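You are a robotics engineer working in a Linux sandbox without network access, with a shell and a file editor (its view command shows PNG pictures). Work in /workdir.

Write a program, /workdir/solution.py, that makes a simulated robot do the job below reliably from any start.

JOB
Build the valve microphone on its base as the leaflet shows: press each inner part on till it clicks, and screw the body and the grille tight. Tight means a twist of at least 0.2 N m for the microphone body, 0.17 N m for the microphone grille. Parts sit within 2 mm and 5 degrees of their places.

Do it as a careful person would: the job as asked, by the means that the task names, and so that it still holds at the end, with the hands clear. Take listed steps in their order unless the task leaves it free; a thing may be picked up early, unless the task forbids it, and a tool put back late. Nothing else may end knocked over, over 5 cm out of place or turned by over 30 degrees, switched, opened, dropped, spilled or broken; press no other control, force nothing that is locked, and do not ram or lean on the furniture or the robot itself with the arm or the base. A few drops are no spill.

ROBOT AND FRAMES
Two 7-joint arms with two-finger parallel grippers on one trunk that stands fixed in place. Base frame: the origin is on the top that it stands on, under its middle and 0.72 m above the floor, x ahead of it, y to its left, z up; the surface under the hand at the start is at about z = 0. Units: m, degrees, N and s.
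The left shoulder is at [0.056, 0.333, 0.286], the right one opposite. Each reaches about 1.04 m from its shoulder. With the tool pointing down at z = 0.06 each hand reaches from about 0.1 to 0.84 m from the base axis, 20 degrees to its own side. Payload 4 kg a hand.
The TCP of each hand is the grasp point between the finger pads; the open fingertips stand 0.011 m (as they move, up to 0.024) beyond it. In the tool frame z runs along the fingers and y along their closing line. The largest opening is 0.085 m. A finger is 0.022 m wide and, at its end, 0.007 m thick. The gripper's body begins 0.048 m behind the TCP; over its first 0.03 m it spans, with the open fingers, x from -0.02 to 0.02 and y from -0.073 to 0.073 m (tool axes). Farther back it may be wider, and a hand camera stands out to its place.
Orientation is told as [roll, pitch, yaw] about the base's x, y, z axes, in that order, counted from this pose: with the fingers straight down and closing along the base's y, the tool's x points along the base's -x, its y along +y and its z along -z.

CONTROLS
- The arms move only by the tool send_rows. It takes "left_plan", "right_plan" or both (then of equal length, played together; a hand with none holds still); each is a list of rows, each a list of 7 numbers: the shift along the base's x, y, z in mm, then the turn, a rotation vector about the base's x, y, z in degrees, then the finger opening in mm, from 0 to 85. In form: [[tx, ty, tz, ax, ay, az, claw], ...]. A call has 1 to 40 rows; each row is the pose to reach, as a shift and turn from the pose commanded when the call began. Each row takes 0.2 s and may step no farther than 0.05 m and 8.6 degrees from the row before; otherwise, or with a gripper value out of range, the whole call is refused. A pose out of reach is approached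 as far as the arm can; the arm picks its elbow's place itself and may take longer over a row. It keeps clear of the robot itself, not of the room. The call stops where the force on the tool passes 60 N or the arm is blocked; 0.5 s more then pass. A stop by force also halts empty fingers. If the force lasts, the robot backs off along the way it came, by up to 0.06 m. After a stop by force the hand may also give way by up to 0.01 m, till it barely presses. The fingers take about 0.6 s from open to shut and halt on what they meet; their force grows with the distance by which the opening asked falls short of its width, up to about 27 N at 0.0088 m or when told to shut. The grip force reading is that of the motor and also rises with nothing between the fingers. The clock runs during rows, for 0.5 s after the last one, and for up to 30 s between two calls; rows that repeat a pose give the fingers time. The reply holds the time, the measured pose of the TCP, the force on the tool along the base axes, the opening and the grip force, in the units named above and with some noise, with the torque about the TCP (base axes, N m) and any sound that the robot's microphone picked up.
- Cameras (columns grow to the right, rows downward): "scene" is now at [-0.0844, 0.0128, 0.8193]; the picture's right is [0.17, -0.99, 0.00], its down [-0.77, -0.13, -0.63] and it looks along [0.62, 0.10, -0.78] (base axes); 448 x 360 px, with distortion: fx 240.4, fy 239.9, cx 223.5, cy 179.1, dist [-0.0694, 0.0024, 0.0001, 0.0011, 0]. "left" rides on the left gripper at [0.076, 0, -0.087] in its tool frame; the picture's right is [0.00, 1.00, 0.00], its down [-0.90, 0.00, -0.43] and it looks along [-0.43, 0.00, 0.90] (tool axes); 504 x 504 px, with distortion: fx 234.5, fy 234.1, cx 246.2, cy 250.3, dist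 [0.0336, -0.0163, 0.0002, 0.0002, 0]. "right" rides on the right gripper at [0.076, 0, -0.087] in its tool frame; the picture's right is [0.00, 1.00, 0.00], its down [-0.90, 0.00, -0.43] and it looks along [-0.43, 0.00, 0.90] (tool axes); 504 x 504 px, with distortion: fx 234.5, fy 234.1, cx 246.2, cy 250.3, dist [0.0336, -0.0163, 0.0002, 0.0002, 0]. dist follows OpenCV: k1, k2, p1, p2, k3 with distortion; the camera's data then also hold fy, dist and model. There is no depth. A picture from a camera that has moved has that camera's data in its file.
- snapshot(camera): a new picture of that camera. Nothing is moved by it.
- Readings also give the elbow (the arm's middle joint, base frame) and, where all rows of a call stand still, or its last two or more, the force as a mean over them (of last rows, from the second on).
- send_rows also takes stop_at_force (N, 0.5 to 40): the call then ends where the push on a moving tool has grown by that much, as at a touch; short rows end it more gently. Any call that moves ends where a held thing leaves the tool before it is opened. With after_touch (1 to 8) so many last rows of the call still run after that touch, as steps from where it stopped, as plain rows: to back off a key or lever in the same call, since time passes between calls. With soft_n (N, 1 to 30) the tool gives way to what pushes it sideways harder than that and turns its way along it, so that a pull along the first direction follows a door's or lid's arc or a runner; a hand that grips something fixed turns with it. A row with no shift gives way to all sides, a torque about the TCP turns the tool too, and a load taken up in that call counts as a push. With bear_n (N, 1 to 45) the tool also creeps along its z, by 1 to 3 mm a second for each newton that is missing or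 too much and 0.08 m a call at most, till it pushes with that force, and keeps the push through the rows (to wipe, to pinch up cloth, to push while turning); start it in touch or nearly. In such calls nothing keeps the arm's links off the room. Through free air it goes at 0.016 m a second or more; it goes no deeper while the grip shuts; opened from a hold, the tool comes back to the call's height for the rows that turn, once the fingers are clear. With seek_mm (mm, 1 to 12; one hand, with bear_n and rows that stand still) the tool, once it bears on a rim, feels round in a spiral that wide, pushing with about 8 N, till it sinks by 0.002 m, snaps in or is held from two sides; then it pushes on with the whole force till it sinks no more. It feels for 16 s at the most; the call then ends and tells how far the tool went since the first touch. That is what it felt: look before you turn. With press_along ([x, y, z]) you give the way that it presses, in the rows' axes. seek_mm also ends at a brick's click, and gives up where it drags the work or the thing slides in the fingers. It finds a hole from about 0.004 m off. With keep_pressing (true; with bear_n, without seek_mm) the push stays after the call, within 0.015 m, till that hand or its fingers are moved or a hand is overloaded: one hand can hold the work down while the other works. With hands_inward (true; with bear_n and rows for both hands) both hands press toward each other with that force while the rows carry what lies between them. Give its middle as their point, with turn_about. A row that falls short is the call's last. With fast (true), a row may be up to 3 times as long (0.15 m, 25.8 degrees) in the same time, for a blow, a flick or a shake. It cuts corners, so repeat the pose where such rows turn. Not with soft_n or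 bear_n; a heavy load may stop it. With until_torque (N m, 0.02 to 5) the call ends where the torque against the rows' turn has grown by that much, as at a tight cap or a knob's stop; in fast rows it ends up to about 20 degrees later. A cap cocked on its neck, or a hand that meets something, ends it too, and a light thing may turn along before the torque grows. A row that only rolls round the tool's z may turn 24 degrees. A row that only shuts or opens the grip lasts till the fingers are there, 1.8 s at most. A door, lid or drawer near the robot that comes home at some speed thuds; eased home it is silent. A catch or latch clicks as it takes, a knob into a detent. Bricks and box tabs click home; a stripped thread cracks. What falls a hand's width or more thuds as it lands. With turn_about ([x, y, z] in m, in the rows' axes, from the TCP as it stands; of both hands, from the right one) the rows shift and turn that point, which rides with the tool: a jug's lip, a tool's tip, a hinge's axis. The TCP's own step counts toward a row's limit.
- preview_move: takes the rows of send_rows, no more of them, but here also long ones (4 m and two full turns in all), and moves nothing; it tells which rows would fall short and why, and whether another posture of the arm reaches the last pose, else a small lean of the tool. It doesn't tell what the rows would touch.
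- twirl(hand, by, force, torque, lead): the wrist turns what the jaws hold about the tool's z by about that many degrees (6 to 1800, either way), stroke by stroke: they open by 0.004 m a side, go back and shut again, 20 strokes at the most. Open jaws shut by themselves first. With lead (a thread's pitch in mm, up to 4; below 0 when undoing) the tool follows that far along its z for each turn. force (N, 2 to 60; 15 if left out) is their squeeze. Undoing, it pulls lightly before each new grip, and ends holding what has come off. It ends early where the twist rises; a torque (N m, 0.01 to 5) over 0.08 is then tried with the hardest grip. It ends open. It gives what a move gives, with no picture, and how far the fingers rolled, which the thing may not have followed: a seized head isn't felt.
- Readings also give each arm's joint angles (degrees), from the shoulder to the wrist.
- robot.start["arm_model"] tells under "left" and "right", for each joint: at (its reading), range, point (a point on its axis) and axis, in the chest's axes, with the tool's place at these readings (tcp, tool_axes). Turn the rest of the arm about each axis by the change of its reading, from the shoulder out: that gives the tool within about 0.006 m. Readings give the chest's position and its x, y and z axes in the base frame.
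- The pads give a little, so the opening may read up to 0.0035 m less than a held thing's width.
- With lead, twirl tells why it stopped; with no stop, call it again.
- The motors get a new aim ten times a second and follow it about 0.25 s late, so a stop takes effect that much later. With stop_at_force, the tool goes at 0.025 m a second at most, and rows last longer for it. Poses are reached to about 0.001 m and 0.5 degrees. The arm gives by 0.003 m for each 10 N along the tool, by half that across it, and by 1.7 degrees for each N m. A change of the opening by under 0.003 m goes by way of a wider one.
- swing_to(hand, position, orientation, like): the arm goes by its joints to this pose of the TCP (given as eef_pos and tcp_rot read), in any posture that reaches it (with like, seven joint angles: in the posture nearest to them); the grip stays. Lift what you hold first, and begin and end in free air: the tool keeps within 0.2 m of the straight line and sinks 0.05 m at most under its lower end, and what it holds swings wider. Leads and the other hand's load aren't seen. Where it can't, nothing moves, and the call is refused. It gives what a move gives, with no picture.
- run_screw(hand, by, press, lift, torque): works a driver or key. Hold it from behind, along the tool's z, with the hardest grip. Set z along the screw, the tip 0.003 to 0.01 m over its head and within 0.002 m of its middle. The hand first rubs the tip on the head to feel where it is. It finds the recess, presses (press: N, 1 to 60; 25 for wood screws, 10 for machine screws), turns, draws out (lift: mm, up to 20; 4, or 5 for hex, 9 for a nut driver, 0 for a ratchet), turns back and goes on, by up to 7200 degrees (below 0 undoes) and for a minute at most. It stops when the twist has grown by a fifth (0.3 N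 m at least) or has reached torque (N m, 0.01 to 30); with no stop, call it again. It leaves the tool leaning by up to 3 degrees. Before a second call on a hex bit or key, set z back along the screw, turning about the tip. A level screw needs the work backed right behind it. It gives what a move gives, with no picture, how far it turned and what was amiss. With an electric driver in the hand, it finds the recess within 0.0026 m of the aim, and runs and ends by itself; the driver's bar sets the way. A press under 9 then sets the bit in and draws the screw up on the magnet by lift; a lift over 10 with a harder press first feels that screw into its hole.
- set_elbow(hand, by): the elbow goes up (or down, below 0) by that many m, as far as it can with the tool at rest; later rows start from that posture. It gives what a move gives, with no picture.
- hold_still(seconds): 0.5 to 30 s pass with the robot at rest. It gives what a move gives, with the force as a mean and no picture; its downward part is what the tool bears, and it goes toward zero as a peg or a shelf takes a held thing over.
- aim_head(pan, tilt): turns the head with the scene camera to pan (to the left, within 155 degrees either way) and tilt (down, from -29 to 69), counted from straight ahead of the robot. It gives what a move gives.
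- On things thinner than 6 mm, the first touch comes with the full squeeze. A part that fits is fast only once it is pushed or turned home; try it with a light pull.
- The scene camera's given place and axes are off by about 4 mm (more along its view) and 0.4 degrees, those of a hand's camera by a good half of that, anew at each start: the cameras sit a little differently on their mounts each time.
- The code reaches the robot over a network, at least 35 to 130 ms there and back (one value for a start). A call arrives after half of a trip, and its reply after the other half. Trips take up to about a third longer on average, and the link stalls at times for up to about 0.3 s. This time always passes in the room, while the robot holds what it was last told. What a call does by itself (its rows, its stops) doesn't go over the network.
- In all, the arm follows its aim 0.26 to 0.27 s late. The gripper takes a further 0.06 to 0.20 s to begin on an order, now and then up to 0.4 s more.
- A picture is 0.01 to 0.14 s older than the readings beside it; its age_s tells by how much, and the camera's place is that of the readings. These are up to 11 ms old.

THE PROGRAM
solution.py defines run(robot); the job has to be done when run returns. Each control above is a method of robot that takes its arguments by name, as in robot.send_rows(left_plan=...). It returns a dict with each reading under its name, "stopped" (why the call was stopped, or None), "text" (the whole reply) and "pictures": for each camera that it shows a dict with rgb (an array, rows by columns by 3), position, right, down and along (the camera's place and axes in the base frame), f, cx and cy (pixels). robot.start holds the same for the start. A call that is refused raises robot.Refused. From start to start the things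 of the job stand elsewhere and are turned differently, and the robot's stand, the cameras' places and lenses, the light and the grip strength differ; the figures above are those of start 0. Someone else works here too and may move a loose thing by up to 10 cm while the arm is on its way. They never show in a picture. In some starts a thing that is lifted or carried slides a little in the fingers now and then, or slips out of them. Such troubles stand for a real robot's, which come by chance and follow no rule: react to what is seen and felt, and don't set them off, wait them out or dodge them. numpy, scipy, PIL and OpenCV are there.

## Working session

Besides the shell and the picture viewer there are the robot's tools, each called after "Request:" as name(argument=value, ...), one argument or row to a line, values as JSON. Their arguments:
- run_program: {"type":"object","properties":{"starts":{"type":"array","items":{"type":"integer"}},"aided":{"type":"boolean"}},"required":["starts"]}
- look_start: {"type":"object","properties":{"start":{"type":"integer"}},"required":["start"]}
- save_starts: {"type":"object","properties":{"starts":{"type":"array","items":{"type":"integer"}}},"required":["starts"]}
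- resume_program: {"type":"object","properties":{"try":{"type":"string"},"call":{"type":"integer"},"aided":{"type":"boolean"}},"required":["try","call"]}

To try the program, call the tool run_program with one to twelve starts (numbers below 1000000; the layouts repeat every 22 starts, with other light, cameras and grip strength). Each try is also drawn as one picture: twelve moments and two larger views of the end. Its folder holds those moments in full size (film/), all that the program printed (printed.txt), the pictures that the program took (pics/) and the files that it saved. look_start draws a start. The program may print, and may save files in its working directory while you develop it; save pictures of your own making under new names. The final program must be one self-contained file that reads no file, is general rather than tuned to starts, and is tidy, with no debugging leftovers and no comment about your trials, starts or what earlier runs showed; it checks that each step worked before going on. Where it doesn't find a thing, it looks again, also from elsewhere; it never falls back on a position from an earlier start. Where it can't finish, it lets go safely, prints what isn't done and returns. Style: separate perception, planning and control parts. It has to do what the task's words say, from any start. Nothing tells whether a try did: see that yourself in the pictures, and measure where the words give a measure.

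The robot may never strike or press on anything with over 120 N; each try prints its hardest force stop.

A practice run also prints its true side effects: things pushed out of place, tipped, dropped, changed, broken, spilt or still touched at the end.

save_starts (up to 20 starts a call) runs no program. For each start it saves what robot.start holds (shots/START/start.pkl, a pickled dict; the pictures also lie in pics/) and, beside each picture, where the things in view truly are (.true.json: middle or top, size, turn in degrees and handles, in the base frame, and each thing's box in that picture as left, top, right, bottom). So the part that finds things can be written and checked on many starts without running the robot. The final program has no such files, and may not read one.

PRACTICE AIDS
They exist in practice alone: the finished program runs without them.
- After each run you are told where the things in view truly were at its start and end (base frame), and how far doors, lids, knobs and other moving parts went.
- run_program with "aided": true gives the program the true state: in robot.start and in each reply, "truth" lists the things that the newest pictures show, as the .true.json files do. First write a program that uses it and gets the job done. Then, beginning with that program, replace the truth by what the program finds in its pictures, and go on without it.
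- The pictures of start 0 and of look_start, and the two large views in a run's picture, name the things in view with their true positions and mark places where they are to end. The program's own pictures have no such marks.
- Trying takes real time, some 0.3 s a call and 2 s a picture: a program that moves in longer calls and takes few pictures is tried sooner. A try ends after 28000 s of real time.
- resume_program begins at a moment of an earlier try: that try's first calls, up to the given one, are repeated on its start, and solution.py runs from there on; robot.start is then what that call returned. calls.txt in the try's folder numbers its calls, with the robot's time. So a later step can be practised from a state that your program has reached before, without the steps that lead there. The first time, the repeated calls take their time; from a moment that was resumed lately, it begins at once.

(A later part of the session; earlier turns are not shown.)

```bash
cd /workdir && cat src/20_looks.py src/22_views.py
```

```text
# =====================================================================================
# Perception: what things look like
# =====================================================================================

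# A colour is the mean of log(R, G, B), log(R/G) and log(B/G), each less that of the table's mat.
# A material is a mixture of blobs: (weight, the three means, the three spreads), all in hundredths.
PALETTE = {
    "mat": [(85, -4, 0, 0, 20, 1.3, 1.3), (12, -55, 1, 0, 25, 2, 2), (3, -110, 1, 1, 30, 2.5, 2.5)],
    "wood": [(82, 10, 24, -28, 20, 2.5, 4), (18, -45, 27, -29, 36, 3, 5)],
    "paper": [(70, 22, 10, 1, 19, 2, 2), (30, -35, 9, -1, 32, 3, 3)],
    "dark": [(54, -158, 11, 6, 64, 18, 20), (46, -98, 7, 7, 23, 3, 3)],
    "slate": [(92, -75, 8, 8, 27, 2, 3), (8, -114, 6, 7, 41, 4, 4)],
    "blue": [(36, -68, -6, 29, 56, 6, 7), (27, -105, -19, 45, 51, 7, 8), (19, -83, 1, 9, 43, 7, 8),
             (17, -47, -29, 54, 17, 6, 4)],
    "white": [(40, 22, 7, 1, 27, 4, 4), (39, -52, 6, -5, 44, 6, 12), (21, -92, -8, -7, 37, 13, 28)],
    "green": [(52, -56, -11, -25, 38, 21, 17), (27, -71, -48, -40, 26, 12, 7), (11, -11, -1, -5, 25, 7, 6),
              (10, -157, -37, -44, 40, 23, 13)],
    "anode": [(65, -83, 6, -4, 36, 5, 4), (25, -90, 8, 7, 30, 4, 5), (10, -76, 14, -10, 49, 9, 13)],
    "steel": [(56, -18, 9, 7, 37, 3, 3), (38, -64, 7, 0, 43, 6, 7), (7, 56, 3, 11, 15, 3, 3)],
    "red": [(42, -42, 105, -10, 21, 6, 3), (29, -47, 76, -4, 33, 22, 4), (29, -131, 104, -16, 38, 21, 8)],
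    "beige": [(52, -52, 11, -12, 30, 5, 5), (28, 14, 12, -7, 27, 2, 3), (20, -106, 19, -25, 41, 4, 6)],
    "brass": [(53, -66, 24, -67, 33, 6, 19), (30, -102, 34, -89, 31, 6, 15), (18, -47, 15, -29, 40, 5, 10)],
    "orange": [(41, -45, 60, -79, 32, 4, 13), (29, -24, 53, -52, 24, 4, 11), (16, -115, 76, -111, 30, 10, 24),
               (14, -36, 42, -32, 47, 8, 10)],
    "mesh": [(81, -61, 3, -1, 30, 4, 3), (19, -56, 20, -16, 30, 6, 10)],
}
MATERIALS = list(PALETTE)
UNKNOWN = -1
COMMONNESS = np.array([{"mat": 0.7, "wood": 0.12, "paper": 0.05, "dark": 0.05}.get(name, 0.01)
                       for name in MATERIALS], np.float32)


def likelihoods(colours):
    """How likely these colours (3, rows, columns) are for each material."""
    result = np.zeros((len(MATERIALS),) + colours.shape[1:], np.float32)
    for plane, blobs in zip(result, PALETTE.values()):
        for blob in np.array(blobs, np.float32) / 100:
            square = np.sum(((colours - blob[1:4, None, None]) / blob[4:, None, None]) ** 2, axis=0)
            plane += blob[0] / blob[4:].prod() * np.exp(-0.5 * np.minimum(square, 80))
    return result + 0.05


class Lathe:
    """A turned solid. Its outline runs outward, up and inward through (radius mm, height mm, material)."""

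    def __init__(self, *outline, at=Pose(np.zeros(3), np.eye(3))):
        self.at = at
        self.corners = np.array([corner[:2] for corner in outline], float) / 1000
        self.materials = np.array([MATERIALS.index(c[2]) if len(c) > 2 else UNKNOWN for c in outline[1:]])
        self.spans = np.diff(self.corners, axis=0)
        self.normals = unit(self.spans[:, ::-1] * [1, -1])

    def lowest(self, poses):
        """The height of its lowest point when its part has these poses."""
        frames = poses @ self.at
        rise = frames.axis[..., 2:]
        heights = rise * self.corners[:, 1] - np.sqrt(np.maximum(1 - rise ** 2, 0.0)) * self.corners[:, 0]
        return frames.p[..., 2] + heights.min(axis=-1)

    def cast(self, eye, rays):
        """How far each ray goes till it meets the solid, and the material that it meets."""
        o, d = self.at.to_local(eye), (rays @ self.at.R)[:, None]
        (r0, z0), (dr, dz) = self.corners[:-1].T, self.spans.T
        rise, slope = r0 * dz + (o[2] - z0) * dr, d[..., 2] * dr
        a = dz ** 2 * np.sum(d[..., :2] ** 2, axis=-1) - slope ** 2
        b = dz ** 2 * (d[..., :2] @ o[:2]) - rise * slope
        root = np.sqrt(np.maximum(b ** 2 - a * (dz ** 2 * (o[:2] @ o[:2]) - rise ** 2), 0.0))
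        t = np.stack([-b - root, -b + root]) / np.where(a == 0, 1e-30, a)
        r, z = np.hypot(o[0] + t * d[..., 0], o[1] + t * d[..., 1]) - r0, o[2] + t * d[..., 2] - z0
        share = np.clip((r * dr + z * dz) / (dr ** 2 + dz ** 2), 0.0, 1.0)
        t = np.where(np.hypot(r - share * dr, z - share * dz) < 1e-5, t, np.inf).min(axis=0)
        return t.min(axis=1), self.materials[t.argmin(axis=1)]

    def edges(self, eye, spacing):
        """Points and directions along its rims and outlines as seen from the eye, hidden ones too."""
        o = self.at.to_local(eye)
        away, azimuth = np.hypot(o[0], o[1]) + 1e-9, bearing(o)
        # A face is turned to the eye where its normal's radial part * cos(angle from the eye) > limit.
        limit = (np.sum(self.normals * self.corners[:-1], axis=1) - self.normals[:, 1] * o[2]) / away
        known = self.materials != UNKNOWN
        points, directions = [], []
        for i, (r, z) in enumerate(self.corners[:-1]):
            if r > 0:
                angles = np.linspace(0.0, 360.0, int(2 * np.pi * r / spacing) + 4, endpoint=False)
                below, above = (self.normals[j, 0] * np.cos(np.radians(angles)) > limit[j] for j in (i - 1, i))
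                marked = (known[i - 1] and known[i] and self.materials[i - 1] != self.materials[i]
                          or self.normals[i - 1] @ self.normals[i] < 0.6)
                angles = azimuth + angles[(below != above) | (below & marked)]
                points.append(r * heading(angles) + z * UP)
                directions.append(heading(angles + 90))
            if abs(limit[i]) < self.normals[i, 0]:
                count = int(length(self.spans[i]) / spacing) + 1
                line = self.corners[i] + (np.arange(count)[:, None] + 0.5) / count * self.spans[i]
                for sign in (1, -1):
                    out = heading(azimuth + sign * np.degrees(np.arccos(limit[i] / self.normals[i, 0])))
                    points.append(line[:, :1] * out + line[:, 1:] * UP)
                    directions.append(np.tile(unit(self.spans[i] @ [out, UP]), (count, 1)))
        return self.at.to_world(np.concatenate(points)), np.concatenate(directions) @ self.at.R.T


SHAPES = {
    BASE: [Lathe((0, 0), (74.9, 0), (74.9, 11.2, "dark"), (45, 11.2, "slate"), (0, 11.2))],
    TRANSFORMER: [Lathe((0, 0), (14.8, 0, "dark"), (14.8, 14, "blue"), (14.8, 19, "white"), (14.8, 25.5, "blue"),
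                        (4.8, 25.5, "blue"), (4.8, 31.8, "white"), (0, 31.8, "white"))],
    CIRCUIT: [Lathe((0, 0), (9, 0, "white"), (9, 8.3, "white"), (20.5, 8.3, "green"), (20.5, 9.8, "green"),
                    (11.4, 9.8, "green"), (11.4, 19.7, "white"), (7.2, 19.7, "white"), (7.2, 9.8, "white"),
                    (0, 9.8, "green"))],
    VALVE: [Lathe((0, 0), (6, 0), (6, 17, "anode"), (9.2, 17, "anode"), (9.2, 17.6), (6.7, 17.6, "beige"),
                  (6.7, 39, "anode"), (9.2, 39, "anode"), (9.2, 43.8, "anode"), (9.7, 43.8), (9.7, 49.5),
                  (8.7, 51.5, "steel"), (0, 51.8, "steel"))],
    DAMPER: [Lathe((3.8, 12), (10.6, 12, "red"), (10.6, 0, "red"), (14.5, 0, "red"), (14.5, 13.6, "red"),
                   (3.8, 13.6, "red"), (3.8, 12, "red"))],
    BODY: [Lathe((22, 0), (26, 0, "beige"), (26, 103, "beige"), (22, 103, "beige"), (22, 113, "brass"),
                 (18, 113, "beige"), (18, 103, "beige"), (22, 103, "beige"), (22, 0, "beige"))],
    MOUNT: [Lathe((0, 0), (17.5, 0, "orange"), (17.5, 6, "orange"), (20.4, 6, "orange"), (20.4, 9.8, "orange"),
                  (9.5, 9.8, "orange"), (9.5, 21, "orange"), (5, 21, "orange"), (5, 11, "orange"),
                  (0, 11, "orange"))],
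    CAPSULE: [Lathe((0, 0), (4, 0, "steel"), (4, 9, "steel"), (6.6, 9, "white"), (6.6, 14.5, "white"),
                    (0, 14.5, "white")),
              Lathe((0, -6), (13, -6), (16.9, -6, "brass"), (16.9, 6, "brass"), (13, 6, "brass"), (0, 6),
                    at=Pose(0.031 * UP, turn([1.0, 0.0, 0.0], 90.0)))],
    GRILLE: [Lathe((0, 0), (25.9, 0, "mesh"), (25.9, 65, "mesh"), (23.9, 70.5, "mesh"), (14, 73, "steel"),
                   (0, 74, "steel"))],
}


@dataclass(frozen=True)
class Telltale:
    """What gives a part away in a picture."""
    materials: tuple
    least_blob: float       # a fainter blob of these materials is not worth a closer look
    usual_score: float      # what its shape scores where it is in plain view


TELLTALES = {       # those that are the least likely to be mistaken come first
    BASE: Telltale(("slate",), 0.16, 1.0),
    BODY: Telltale(("beige",), 0.36, 1.05),
    GRILLE: Telltale(("mesh", "steel"), 0.28, 0.95),
    DAMPER: Telltale(("red",), 0.42, 1.3),
    MOUNT: Telltale(("orange",), 0.38, 1.1),
    TRANSFORMER: Telltale(("blue",), 0.38, 1.0),
    CIRCUIT: Telltale(("green",), 0.29, 0.95),
    CAPSULE: Telltale(("brass",), 0.25, 0.95),
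    VALVE: Telltale(("anode", "steel"), 0.27, 0.8),
}


def lowest(part, poses):
    return np.min([lathe.lowest(poses) for lathe in SHAPES[part]], axis=0)


def cast(part, eye, rays):
    depths, materials = zip(*(lathe.cast(eye, rays) for lathe in SHAPES[part]))
    return np.min(depths, axis=0), np.choose(np.argmin(depths, axis=0), materials)


# =====================================================================================
# Perception: pictures
# =====================================================================================

CUBE = np.array(list(itertools.product((-1.0, 0.0, 1.0), repeat=3)))


def sample(image, pixels):
    """The image's values at pixels (..., 2); nothing outside of it."""
    flat = np.ascontiguousarray(pixels, np.float32).reshape(-1, pixels.shape[-2], 2)
    return cv2.remap(image, flat, None, cv2.INTER_LINEAR).reshape(pixels.shape[:-1] + image.shape[2:])


@dataclass
class Camera:
    """A pinhole camera; its frame's axes are the picture's right, down and along."""
    pose: Pose
    focal: np.ndarray
    centre: np.ndarray
    size: tuple

    def project(self, points):
        local = self.pose.to_local(points)
        return local[..., :2] / np.maximum(local[..., 2:], 1e-4) * self.focal + self.centre

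    def on_table(self, pixels, height=0.0):
        """Where the rays through these pixels come down to a height."""
        rays = np.c_[(pixels - self.centre) / self.focal, np.ones(len(pixels))] @ self.pose.R.T
        return self.pose.p + rays * (height - self.pose.p[2]) / np.minimum(rays[:, 2:], -1e-3)

    def silhouette(self, solids):
        """The pixels covered by convex solids, each given by its corners."""
        mask = np.zeros(self.size[::-1], np.uint8)
        for corners in solids:
            ahead = corners[self.pose.to_local(corners)[:, 2] > 0.005]
            if len(ahead):
                outline = cv2.convexHull(np.float32(self.project(ahead)))
                cv2.fillConvexPoly(mask, np.round(outline * 4).astype(np.int32), 1, shift=2)
        return mask > 0


def mat_colour(colours):
    """The colour of the table's grey-green mat among these colours (n, 3); None if it is scarce."""
    light, red, blue = colours.T
    likely = colours[(light > 4.1) & (np.abs(red + 0.015) < 0.095) & (np.abs(blue + 0.145) < 0.105)]
    if len(likely) < 200:
        return None
    counts, reds, blues = np.histogram2d(likely[:, 1], likely[:, 2], 20)
    i, j = np.unravel_index(ndimage.gaussian_filter(counts, 1.0).argmax(), counts.shape)
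    middle = np.array([0.0, reds[i:i + 2].mean(), blues[j:j + 2].mean()])
    return np.median(likely[length(likely[:, 1:] - middle[1:]) < 0.035], axis=0)


def edge_field(rgb):
    """For each pixel (cos 2a, sin 2a) of the edge's normal, scaled by its share of the strongest edge near."""
    opponents = np.float32([[1 / 3, 1, -0.35], [1 / 3, -1, -0.35], [1 / 3, 0, 0.7]])
    smooth = cv2.transform(cv2.GaussianBlur(rgb, (0, 0), 0.9), opponents.T)
    gx, gy = (cv2.Scharr(smooth, -1, *order, scale=1 / 32) for order in ((1, 0), (0, 1)))
    xx, yy, xy = (np.einsum("ijk,ijk->ij", a, b) for a, b in ((gx, gx), (gy, gy), (gx, gy)))
    strongest = cv2.GaussianBlur(cv2.dilate(xx + yy, np.ones((5, 5))), (0, 0), 1.0)
    return np.dstack([xx - yy, 2 * xy]) / (strongest + (1.0 + 0.012 * smooth[..., 0]) ** 2)[..., None]


class View:
    """A picture made ready for matching: its edges and, for each material, the evidence from -1 to 1."""

    def __init__(self, picture, side, pose, covers, mat_colours):
        """side and pose are the camera's; covers are solids whose pixels tell nothing;
        mat_colours are the mat's colours in this camera's pictures so far, and get this one's added."""
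        self.side = side
        self.camera = camera = Camera(pose, np.array([picture["f"], picture["fy"]]),
                                      np.array([picture["cx"], picture["cy"]]), picture["rgb"].shape[1::-1])
        lens = np.c_[np.diag(np.r_[camera.focal, 1.0])[:, :2], np.r_[camera.centre, 1.0]]
        maps = cv2.initUndistortRectifyMap(lens, np.array(picture["dist"], float), None, lens,
                                           camera.size, cv2.CV_32FC1)
        rgb = cv2.remap(np.float32(picture["rgb"]), *maps, cv2.INTER_CUBIC, borderMode=cv2.BORDER_REPLICATE)
        logs = np.log(np.maximum(cv2.GaussianBlur(rgb, (0, 0), 0.7), 0.0) + 8.0)
        colours = np.stack([logs.mean(axis=2), logs[..., 0] - logs[..., 1], logs[..., 2] - logs[..., 1]])

        self.open = np.pad(~camera.silhouette(covers)[2:-2, 2:-2], 2)
        own = mat_colour(colours[:, self.open].T[::7])
        mat_colours += [] if own is None else [own]
        mat = np.median(mat_colours or [(4.9, 0.0, -0.14)], axis=0)
        if own is not None and length(own[1:] - mat[1:]) < 0.03:
            mat = own
        self.colours = colours - np.float32(mat)[:, None, None]
        chances = likelihoods(self.colours)
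        overall = np.tensordot(COMMONNESS, chances, 1) + 0.2
        self.evidence = np.uint8(128.5 + 127 * self.open * (chances - overall) / (chances + overall))
        likeliest = np.argmax(COMMONNESS[:, None, None] * chances, axis=0)
        likeliest[(likeliest == MATERIALS.index("mat")) & (rgb[..., 0] > 248)] = MATERIALS.index("paper")
        self.labels = np.where(self.open & (overall > 0.5), likeliest, UNKNOWN).astype(np.int8)
        self.edges = edge_field(rgb) * self.open[..., None]

    def evidence_at(self, materials, pixels):
        """The evidence for one material at each pixel."""
        width, height = self.camera.size
        inside = np.clip(pixels, 0, (width - 1, height - 1))
        inside[..., 1] += materials * height
        return (sample(self.evidence.reshape(-1, width), inside) - np.float32(128)) / 127

    def where(self, *materials):
        return np.isin(self.labels, [MATERIALS.index(name) for name in materials])

    def sight(self, point):
        """From a point to the camera."""
        return self.camera.pose.p - point

    def at(self, image, points):
        """An image of this view at the pixels that show these points, or else at its border."""
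< truncated lines 269-270 >
...image[pixels[..., 1], pixels[..., 0]]


# =====================================================================================
# Perception: matching shapes to pictures
# =====================================================================================


class Template:
    """Points on, around and along the edges of a part, as a view shows it in about this pose."""
    RAYS = 23

    def __init__(self, part, pose, view):
        eye, middle = pose.to_local(view.camera.pose.p), part.height / 2 * UP
        steps = np.linspace(-1.25, 1.25, self.RAYS) * part.size
        targets = middle + np.stack(grid(steps, steps), axis=-1) @ frame_along(middle - eye)[:, :2].T
        rays = unit(targets - eye)
        depth, materials = cast(part, eye, rays)
        if pose.tilt > 45:      # steel that does not face up mirrors the table
            materials[materials == MATERIALS.index("steel")] = UNKNOWN
        missed = np.isinf(depth)
        apart, nearest = ndimage.distance_transform_edt(missed.reshape(self.RAYS, -1), return_indices=True)
        materials = materials.reshape(self.RAYS, -1)[tuple(nearest)].ravel()
        inside, around = ~missed & (materials != UNKNOWN), missed & (apart.ravel() < 2.3)

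        rims, ways = map(np.concatenate, zip(*(lathe.edges(eye, part.size / 8) for lathe in SHAPES[part])))
        seen = cast(part, eye, unit(rims - eye))[0] > length(rims - eye) - 0.001
        rims, ahead = rims[seen], rims[seen] + 1e-4 * ways[seen]
        du, dv = unit(view.camera.project(pose.to_world(ahead)) - view.camera.project(pose.to_world(rims))).T
        normals = np.c_[dv ** 2 - du ** 2, -2 * du * dv]
        weights = 1 / (np.mean(np.maximum(normals @ normals.T, 0) ** 2, axis=1) + 0.1)      # rare directions count more

        self.view, self.count = view, len(rims)
        self.points = np.float32(np.concatenate([rims, eye + depth[inside, None] * rays[inside], targets[around]]))
        self.normals = np.float32(normals * weights[:, None] / weights.sum())
        self.materials = np.r_[materials[inside], materials[around]]
        self.weights = np.r_[np.full(inside.sum(), 0.45 / inside.sum()), np.full(around.sum(), -0.2 / around.sum())]

    def scores(self, poses):
        """How well the picture bears out each of these poses: about 1 for a match, under 0.4 for none."""
        camera = self.view.camera
        seen = camera.pose.inverse() @ poses
        local = np.float32(seen.R) @ self.points.T + np.float32(seen.p)[..., None]
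        depth = np.maximum(local[:, 2], 1e-4)
        pixels = np.stack([local[:, i] / depth * np.float32(camera.focal[i]) + np.float32(camera.centre[i])
                           for i in (0, 1)], axis=-1)
        edges = sample(self.view.edges, pixels[:, :self.count]).reshape(len(pixels), -1) @ self.normals.ravel()
        return edges + self.view.evidence_at(self.materials, pixels[:, self.count:]) @ self.weights


def climb(score, spreads, rounds, samples):
    """The numbers near zero that score best, found by moving and shrinking a cloud of tries."""
    random, mean, shape = np.random.default_rng(0), np.zeros(len(spreads)), np.eye(len(spreads))
    for _ in range(rounds):
        tries = mean + np.r_[0 * mean[None], random.normal(size=(samples, len(mean)))] @ shape.T
        best = tries[np.argsort(-score(tries * spreads))[:samples // 8]]
        scatter = (best - mean).T @ (best - mean) / len(best)
        shape = np.linalg.cholesky(0.85 * scatter + 0.15 * shape @ shape.T)
        mean = np.average(best, axis=0, weights=np.arange(len(best), 0, -1))
    return mean * spreads


def unsteadiness(part, R):
    """How unlikely the part is to rest turned this way, as a share of a match's score."""
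    tilt = angle_between(R[..., 2], UP)
    if not part.round:      # on the edge of its disc, it comes to lie at a lesser tilt
        tilt = tilt * (1.4 - 0.4 * np.abs(R[..., 2, 1]))
    if part.height > 2.5 * part.radius:
        return np.interp(tilt, (0, 5, 25, 55, 75, 90, 105, 125, 160, 180),
                         (0.0, 0.08, 0.7, 0.7, 0.12, 0.0, 0.12, 0.7, 0.7, 0.2))
    return np.interp(tilt, (0, 5, 95, 120), (0.0, 0.04, 0.04, 0.2))


def doubt(part, poses):
    """What is taken off a match's score because the part would be unsteady, afloat or sunk in the table."""
    if part is BASE:
        return 0.0
    bottom = lowest(part, poses)
    return unsteadiness(part, poses.R) + 40 * np.abs(bottom - np.clip(bottom, -0.001, BOARD_TOP + 0.001))


@dataclass
class Match:
    part: Part
    pose: Pose
    scores: np.ndarray      # one for each view

    @property
    def score(self):
        return float(np.mean(self.scores) - doubt(self.part, self.pose))

    @property
    def middle(self):
        return self.part.middle(self.pose)

    def overlaps(self, other):
        """Whether the two parts could not both be where they are seen."""
        return min(self.part.gap(self.pose, other.middle), other.part.gap(other.pose, self.middle)) < 0.003

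    def stands_free(self, view):
        """Whether a view shows mostly the mat, a board or the base's plate around it."""
        hull = self.part.hull(self.pose)
        wide = view.camera.silhouette([hull + 0.5 * self.part.radius * unit(hull - self.middle)])
        around = wide & ~view.camera.silhouette([hull]) & view.open
        return view.where("mat", "wood", "slate")[around].sum() > 0.55 * around.sum()


def refine(part, pose, views, shift, lift=0.0, tilt=0.0, spin=0.0, rounds=8, samples=120):
    """The best match near a pose. The part may shift level, lift, tilt and spin by about so much."""
    templates = [Template(part, pose, view) for view in views]
    middle = part.middle(pose)

    def moved(changes):
        R = pose.R @ Rotation.from_rotvec(changes[:, 3:], degrees=True).as_matrix()
        return Pose(middle + changes[:, :3] - R[..., 2] * part.height / 2, R)

    def score(changes):
        poses = moved(changes)
        return np.mean([template.scores(poses) for template in templates], axis=0) - doubt(part, poses)

    spreads = np.array([shift, shift, lift, tilt, tilt, 0.0 if part.round else spin])
    free = np.eye(6)[spreads > 0]
    best = moved(climb(lambda x: score(x @ free), free @ spreads, rounds, samples)[None] @ free)
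    return Match(part, best[0], np.array([t.scores(best)[0] for t in templates]) / TELLTALES[part].usual_score)


def resting(part, R, middle, view, floor=0.0):
    """The part turned by R, resting on a floor, with its middle on the view's line to this point."""
    height = floor - lowest(part, Pose(-R[:, 2] * part.height / 2, R))
    place = view.camera.on_table(view.camera.project(middle[None]), height)[0]
    return Pose(place - R[:, 2] * part.height / 2, R)


def match_upright(part, middle, views, reach, floors=(0.0,)):
    """The best match with the part standing on one of the floors, its middle within reach of this one."""
    yaws = (0.0,) if part.round else (0.0, 45.0, 90.0, 135.0)
    matches = []
    for floor in floors:
        rough = [refine(part, resting(part, turn_z(yaw), middle, views[-1], floor), views, reach, spin=15, rounds=5)
                 for yaw in yaws]
        matches.append(refine(part, max(rough, key=lambda m: m.score).pose, views, 0.0015, spin=5))
    return max(matches, key=lambda m: m.score)


def match_any_way(part, middle, views, reach, floor):
    """The best match with the part turned any way, its middle within reach of this one."""
    rings = ((0, 1), (25, 5), (55, 8), (90, 12), (125, 8), (155, 5), (180, 1))
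    turns = [turn_z(360.0 * k / count) @ turn_y(float(tilt)) @ turn_z(spin) for tilt, count in rings
             for k in range(count) for spin in ((0.0,) if part.round else (0.0, 45.0, 90.0, 135.0))]
    matches = [refine(part, resting(part, R, middle, views[-1], floor + 0.002), views, reach, 0.003, rounds=4, samples=56)
               for R in turns if unsteadiness(part, R) < 0.3]
    for keep, shift, angle in ((6, 0.003, 12), (3, 0.0015, 6), (1, 0.001, 3)):
        matches = [refine(part, match.pose, views, shift, shift, angle, 1.5 * angle)
                   for match in sorted(matches, key=lambda m: -m.score)[:keep]]
    return matches[0]


def likely_places(part, view, table, hidden):
    """Points over the table where a view shows blobs of the part's size and colours, the best first."""
    cell = max(0.003, part.radius / 8)
    x, y = (np.arange(low, high, cell) for low, high in zip(table.min(axis=0), table.max(axis=0)))
    points = np.stack(grid(x, y, part.height / 2), axis=-1).reshape(len(x), len(y), 3)
    colour = np.max([view.evidence[MATERIALS.index(name)] for name in TELLTALES[part].materials], axis=0)
    thing = view.open & view.camera.silhouette([table_points(table)]) & ~view.where("mat", "wood", "slate")
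    value = (0.6 * np.maximum(colour / 127 - 1, 0) + 0.5 * thing) * ~hidden
    plan = sample(np.float32(value), view.camera.project(points))
    size = np.sqrt(part.radius * part.size) / cell
    blobs = cv2.GaussianBlur(plan, (0, 0), 0.5 * size) - cv2.GaussianBlur(plan, (0, 0), 1.5 * size)
    peaks = (blobs > TELLTALES[part].least_blob) & (blobs == ndimage.maximum_filter(blobs, int(2 * size)))
    found = points[peaks][np.argsort(-blobs[peaks])]
    return found[depth_within(table, found) > 0.0]


def depth_within(outline, points):
    """How far points lie inside a convex outline (n, 2) that runs anticlockwise."""
    inward = unit(np.roll(outline, -1, axis=0) - outline)[:, ::-1] * [-1, 1]
    return np.min(points[..., :2] @ inward.T - np.sum(outline * inward, axis=1), axis=-1)


def table_points(table, spacing=0.05):
    """Points all over the table's mat, its corners among them."""
    along, across = table[1] - table[0], table[3] - table[0]
    a, b = grid(*(np.linspace(0.0, 1.0, 2 + int(length(side) / spacing)) for side in (along, across)))
    return np.c_[table[0] + a[:, None] * along + b[:, None] * across, np.zeros(len(a))]


def find_table(views):
    """The outline of the table's mat in the head camera's views; None if they show none."""
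    corners = []
    for view in views:
        mat = cv2.morphologyEx(np.uint8(view.where("mat")), cv2.MORPH_OPEN, np.ones((5, 5)))
        _, pieces, statistics, _ = cv2.connectedComponentsWithStats(mat)
        large = 1 + np.flatnonzero(statistics[1:, cv2.CC_STAT_AREA] > 1500)
        corners += [view.camera.on_table(np.argwhere(np.isin(pieces, large))[:, ::-1])[:, :2]]
    corners = np.float32(np.concatenate(corners))
    if not len(corners):
        return None
    return np.float64(cv2.convexHull(cv2.boxPoints(cv2.minAreaRect(corners * 1000)))[:, 0]) / 1000


def leaflet_solids(pose):
    """The corners of the card, of the plate that it stands on and of its two props."""
    half, top = LEAFLET_WIDTH / 2, np.array([-LEAFLET_LEAN, 0.0, LEAFLET_HEIGHT])
    sides, rear = np.array([[0.0, -half, 0.0], [0.0, half, 0.0]]), np.array([-LEAFLET_DEPTH, 0.0, 0.0])
    props = [0.64 * side + [0 * top, 0.6 * top, 0.9 * rear] for side in sides]
    return [pose.to_world(solid) for solid in (np.r_[sides, sides + top], np.r_[sides, sides + rear], *props)]


def match_leaflet(views, table):
    """The leaflet's pose, and the share of it that looks right in these views."""
    values = []
    for view in views:
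        over_table = view.camera.silhouette([table_points(table)])
        value = np.select([view.where("paper"), view.where("mat", "wood"), over_table], [1.0, -1.0, 0.4], -0.4)
        values.append(np.float32(value * view.open))

    def pose(place):
        return Pose(np.r_[place[:2], 0.0] + heading(place[2]) * LEAFLET_LEAN / 2, turn_z(place[2]))

    def covered(place):
        solids = leaflet_solids(pose(place))
        return np.concatenate([value[view.camera.silhouette(solids)] for view, value in zip(views, values)])

    def improved(place, spreads, rounds):
        return place + climb(lambda changes: np.array([covered(place + change).sum() for change in changes]),
                             np.array(spreads), rounds, 40)

    middles = table_points(table, 0.04) + LEAFLET_HEIGHT / 3 * UP
    paper = sum(sample(cv2.blur(np.float32(view.where("paper")), (41, 41)), view.camera.project(middles))
                for view in views)
    places = [improved(np.r_[middles[paper.argmax(), :2], yaw], (0.04, 0.04, 12.0), 4) for yaw in range(0, 360, 30)]
    places = [improved(place, (0.015, 0.015, 5.0), 8) for place in sorted(places, key=lambda p: -covered(p).sum())[:4]]
    best = max(places, key=lambda place: covered(place).sum())
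    return pose(best), float(np.sum(covered(best) > 0) / max(np.sum(covered(best) != 0), 1))


def match_base(view, table, leaflet):
    """The base anywhere in a view; None if it shows none."""
    places = likely_places(BASE, view, table, view.camera.silhouette(leaflet_solids(leaflet)))
    matches = [match_upright(BASE, place, [view], 0.015) for place in places[:5]]
    return max((match for match in matches if match.score > 0.65), key=lambda match: match.score, default=None)


def badge_bearing(view, base):
    """The bearing from the base's axis at which a view shows its teal badge; None if it does not."""
    angles = bearing(view.sight(base.p)) + np.arange(-70.0, 71.0)
    heights = BADGE_HEIGHT + np.linspace(-0.003, 0.003, 7)
    pixels = view.camera.project(base.p + BADGE_RADIUS * heading(angles) + heights[:, None, None] * UP)
    red, blue = (sample(plane, pixels) for plane in view.colours[1:])
    teal = np.max(np.maximum(-red, 0.0) * (np.abs(blue - 0.07) < 0.12), axis=0)
    near = np.abs(angles - angles[teal.argmax()]) < 15
    return np.average(angles[near], weights=teal[near]) if teal.max() > 0.07 else None


def base_from_size(view, place):
    """Where a view shows the base near a place, with its distance taken from its size in the picture."""
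    along = unit(view.sight(place.p))
    rough = [refine(BASE, place.shifted(nearer * along), [view], 0.001, 0.002, rounds=5)
             for nearer in np.linspace(-0.012, 0.012, 7)]
    return refine(BASE, max(rough, key=lambda match: match.score).pose, [view], 0.0006, 0.002).pose.p


def fit_mount(views, places):
    """The correction of a camera's pose that brings the places where its views show the base together.

    Also gives the base's place, and how far off the worst view remains.
    """
    rows, values = [], []
    for view, place in zip(views, places):
        R, sight = view.camera.pose.R, view.sight(place)
        weights = frame_along(sight).T * [[1.0], [1.0], [0.3]]
        rows.append(weights @ np.c_[-R, np.cross(sight, np.eye(3)) @ R, np.eye(3)[:, :2]])
        values.append(weights @ place)
    priors = np.eye(8)[:6] * 0.00015 / np.array([0.002, 0.002, 0.0045, 0.0035, 0.0035, 0.0035])[:, None]
    A, b = np.concatenate(rows + [priors]), np.concatenate(values + [np.zeros(6)])
    x = np.linalg.lstsq(A, b, rcond=None)[0]
    return Pose(x[:3], Rotation.from_rotvec(x[3:6]).as_matrix()), np.r_[x[6:], 0.0], np.abs(A @ x - b).max()
```

```bash
cd /workdir && cat src/24_sight.py
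```

```text
# =====================================================================================
# Perception: keeping track of things
# =====================================================================================

GONE, LIKELY, FOUND, SURE = 0.27, 0.52, 0.62, 0.85      # match scores
SEARCH_RANGE = 0.58         # farther than this, the small parts may be overlooked


@dataclass(eq=False)
class Hint:
    """A place where one view seems to show a missing part."""
    match: Match
    view: View


def rod_solids(rods):
    return [(np.linspace(start, end, 6)[:, None] + 1.1 * radius * unit(CUBE)).reshape(-1, 3)
            for start, end, radius in rods]


class Sight:
    """Keeps the world up to date from the pictures that it is given."""

    def __init__(self, world):
        self.world = world
        self.mounts = {side: standing(np.zeros(3)) for side in SIDES}
        self.mat_colours = {camera: [] for camera in (*SIDES, "scene")}
        self.recent = deque(maxlen=8)       # the latest views from the hands
        self.hints, self.refuted = [], []
        self.doubtful = {}                  # the parts that were found with a poor match -> that match
        self.last_seen = None               # where the part that was lost last had been
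        self.cells = self.unsearched = None

    # ---- pictures

    @staticmethod
    def _axes(picture):
        return np.stack([unit(picture[name]) for name in ("right", "down", "along")], axis=1)

    def head_view(self, picture):
        pose = Pose(np.array(picture["position"], float), self._axes(picture))
        return View(picture, "scene", pose, rod_solids(robot_rods(SIDES)), self.mat_colours["scene"])

    def hand_view(self, picture, side, tcp, opening):
        axes = self._axes(picture)
        tool = Pose(tcp, axes @ CAMERA_AXES.T)
        pose = Pose(tcp + tool.R @ CAMERA_AT, axes) @ self.mounts[side]
        covers = [tool.to_world(solid) for solid in gripper_solids(opening)]
        self.recent.append(View(picture, side, pose, covers, self.mat_colours[side]))
        return self.recent[-1]

    # ---- the room and the cameras

    def read_room(self, views):
        """Finds the table, the leaflet and the base in views from the head; True if all are there."""
        table = find_table(views)
        if table is None:
            return False
        leaflet, share = match_leaflet(views, table)
        if share < 0.8:
            return False
        self.world.table, self.world.leaflet = table, leaflet
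        self.cells = table_points(table) + 0.02 * UP
        self.search_anew()
        return any(self.find_base(view) for view in views[::-1])

    def find_base(self, view):
        match = match_base(view, self.world.table, self.world.leaflet)
        if match is not None:
            self.world.places[BASE] = match.pose
        return match is not None

    def calibrate(self, views, places):
        """Learns how a hand's camera sits from its views of the base; False if they do not agree."""
        correction, base, misfit = fit_mount(views, [base_from_size(*pair) for pair in zip(views, places)])
        if misfit > 0.001:
            return False
        side = views[0].side
        self.mounts[side] = self.mounts[side] @ correction
        self.world.places[BASE] = standing(base)
        for view in self.recent:
            if view.side == side:
                view.camera.pose = view.camera.pose @ correction
        return True

    def best_match(self, part, middle, views, reach, good_enough=np.inf):
        """The best match near a point: an upright one, unless the part clearly leans or lies."""
        on_base = length((middle - self.world.places[BASE].p)[:2]) < BASE.radius
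        floors = (BASE_PLATE,) if on_base else (0.0, BOARD_TOP)
        upright = match_upright(part, middle, views, reach, floors)
        if upright.score >= good_enough:
            return upright
        turned = match_any_way(part, middle, views, reach, floors[0])
        return turned if turned.pose.tilt > 5 and turned.score > upright.score else upright

    # ---- parts whose place is known

    def lose(self, part, place):
        """Gives up a part's pose: it has to be searched for again, beginning at this place."""
        self.world.places.pop(part, None)
        if part is BASE:
            self.world.front = None
        if part in self.doubtful:
            self.refuted.append(self.doubtful.pop(part))
        self.last_seen = place
        self.unsearched[:] = True

    def shows(self, view, part, pose):
        """Whether nothing keeps a view from showing a part in this pose."""
        middle, eye = part.middle(pose), view.camera.pose.p
        return (length(eye - middle) < SEARCH_RANGE and view.at(view.open, part.hull(pose)).mean() > 0.9
                and Obstacles(self.world, view.side, without=(part,)).in_sight(eye, middle, 0.5 * part.radius))

    def check(self, view):
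        """Whether a view shows all the loose parts near it in their places. Others are searched for."""
        gone = [(part, pose) for part, pose in self.world.places.items()
                if part is not BASE and length(view.sight(pose.p)) < 0.42 and self.shows(view, part, pose)
                and refine(part, pose, [view], 0.003, rounds=4).score < GONE]
        for part, pose in gone:
            self.lose(part, pose.p)
        if gone:
            self.search(view)
        return not gone

    def locate(self, part, views):
        """Finds out exactly how a part stands, leans or lies; False if it is not there."""
        match = self.best_match(part, part.middle(self.world.places[part]), views, 0.005)
        return self._settle(part, match, views[-1], match.score > FOUND and match.scores.min() > 0.4)

    def follow(self, part, view):
        """Shifts a part's place to where one view shows it; False if it is not there."""
        known = self.world.places[part]
        near, far = (refine(part, pose, [view], 0.0008, spin=2)
                     for pose in (known, refine(part, known, [view], 0.003, spin=4).pose))
        match = far if far.score > near.score + 0.1 else near
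        return self._settle(part, match, view, match.score > (0.55 if part is BASE else 0.38))

    def _settle(self, part, match, view, good):
        if good:
            self.world.places[part] = match.pose
            self.doubtful.pop(part, None)
        else:
            self.lose(part, match.pose.p)
            self.search(view)
        return good

    # ---- missing parts

    def search_anew(self):
        self.unsearched, self.refuted = np.ones(len(self.cells), bool), []

    def search(self, view):
        """Looks for the missing parts in a view. A part is found once two views agree on it."""
        if BASE in self.world.missing and not self.find_base(view):
            return
        for hint in sorted(self.hints, key=lambda hint: -hint.match.score):
            match = hint.match
            if (hint in self.hints and angle_between(view.sight(match.middle), hint.view.sight(match.middle)) > 25
                    and self.shows(view, match.part, match.pose)):
                self._try_hint(hint, view)
        hidden = view.camera.silhouette(self._known_solids(view.side))
        for part in TELLTALES:
            if part in self.world.missing:
                self._gather_hints(part, view, hidden)
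        self.unsearched &= ~(view.at(view.open & ~hidden, self.cells) & (length(view.sight(self.cells)) < SEARCH_RANGE))

    def refute(self, hint):
        if hint in self.hints:
            self.hints.remove(hint)
            self.refuted.append(hint.match)

    def _known_solids(self, side):
        world = self.world
        parts = [part.hull(pose) for part, pose in world.places.items() if part not in (BASE, *self.doubtful)]
        stack = Part("stack", 0.03, world.stack_top).hull(world.places[BASE])
        card = [(solid[:, None] + 0.015 * CUBE).reshape(-1, 3) for solid in leaflet_solids(world.leaflet)]
        return parts + [stack] + card + rod_solids(robot_rods([OTHER[side]]))

    def _gather_hints(self, part, view, hidden):
        sure = [hint.match for hint in self.hints if hint.match.score > SURE]
        if any(match.part is part for match in sure):
            return
        tried = [match.middle for match in [hint.match for hint in self.hints] + self.refuted if match.part is part]
        hidden = hidden | view.camera.silhouette([match.part.hull(match.pose) for match in sure])
        for place in likely_places(part, view, self.world.table, hidden)[:4]:
            if length(view.sight(place)) > SEARCH_RANGE + 0.1:
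                continue
            new = all(length((place - middle)[:2]) > 0.02 for middle in tried)
            match = self.best_match(part, place, [view], 0.006 + part.height / 10, good_enough=0.75 if new else -np.inf)
            if match.score > SURE or new and match.score > LIKELY and match.stands_free(view):
                self.hints.append(Hint(match, view))
            if match.score > SURE:
                return

    def _try_hint(self, hint, view):
        part = hint.match.part
        match = self.best_match(part, hint.match.middle, [view, hint.view], 0.006, good_enough=SURE)
        rivals = [other for other in self.doubtful.values() if other.overlaps(match)]
        room = Obstacles(self.world, view.side, without=(BASE, *self.doubtful)).distance(match.middle)
        if match.score < max([FOUND] + [r.score for r in rivals]) or match.scores.min() < 0.48 or room < 0.003:
            return self.refute(hint)
        for rival in rivals:
            self.lose(rival.part, None)
        self.world.places[part] = match.pose
        if match.score < SURE:
            self.doubtful[part] = match
        self.hints = [other for other in self.hints if other.match.part is not part
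                      and not (other.match.overlaps(match) and other.match.score < match.score)]

    def least_searched(self):
        """The point on the table at which a look is most likely to turn up a missing part; None if none is."""
        cells = self.cells[self.unsearched]
        cells = cells[Obstacles(self.world, SIDES[0]).distance(cells) > 0.005]
        if not len(cells):
            return None
        centre, spread = (self.world.places[BASE].p, 0.3) if self.last_seen is None else (self.last_seen, 0.08)
        nearness = np.exp(-(length(cells[:, None] - cells) / 0.15) ** 2)
        best = cells[np.argmax(nearness @ np.exp(-length(cells - centre) / spread))]
        self.unsearched &= length(self.cells - best) > 0.06
        return best

    # ---- free room

    def seen_free(self, points):
        """Whether a recent view has shown the mat or a board right through these points."""
        flat = points.reshape(-1, 3)
        free = np.zeros(len(flat), bool)
        for view in self.recent:
            labels = view.at(view.labels, flat)
            free |= (labels == MATERIALS.index("mat")) | (labels == MATERIALS.index("wood")) & (flat[:, 2] > BOARD_TOP)
        return (free & (depth_within(self.world.table, flat) > 0)).reshape(points.shape[:-1])
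```

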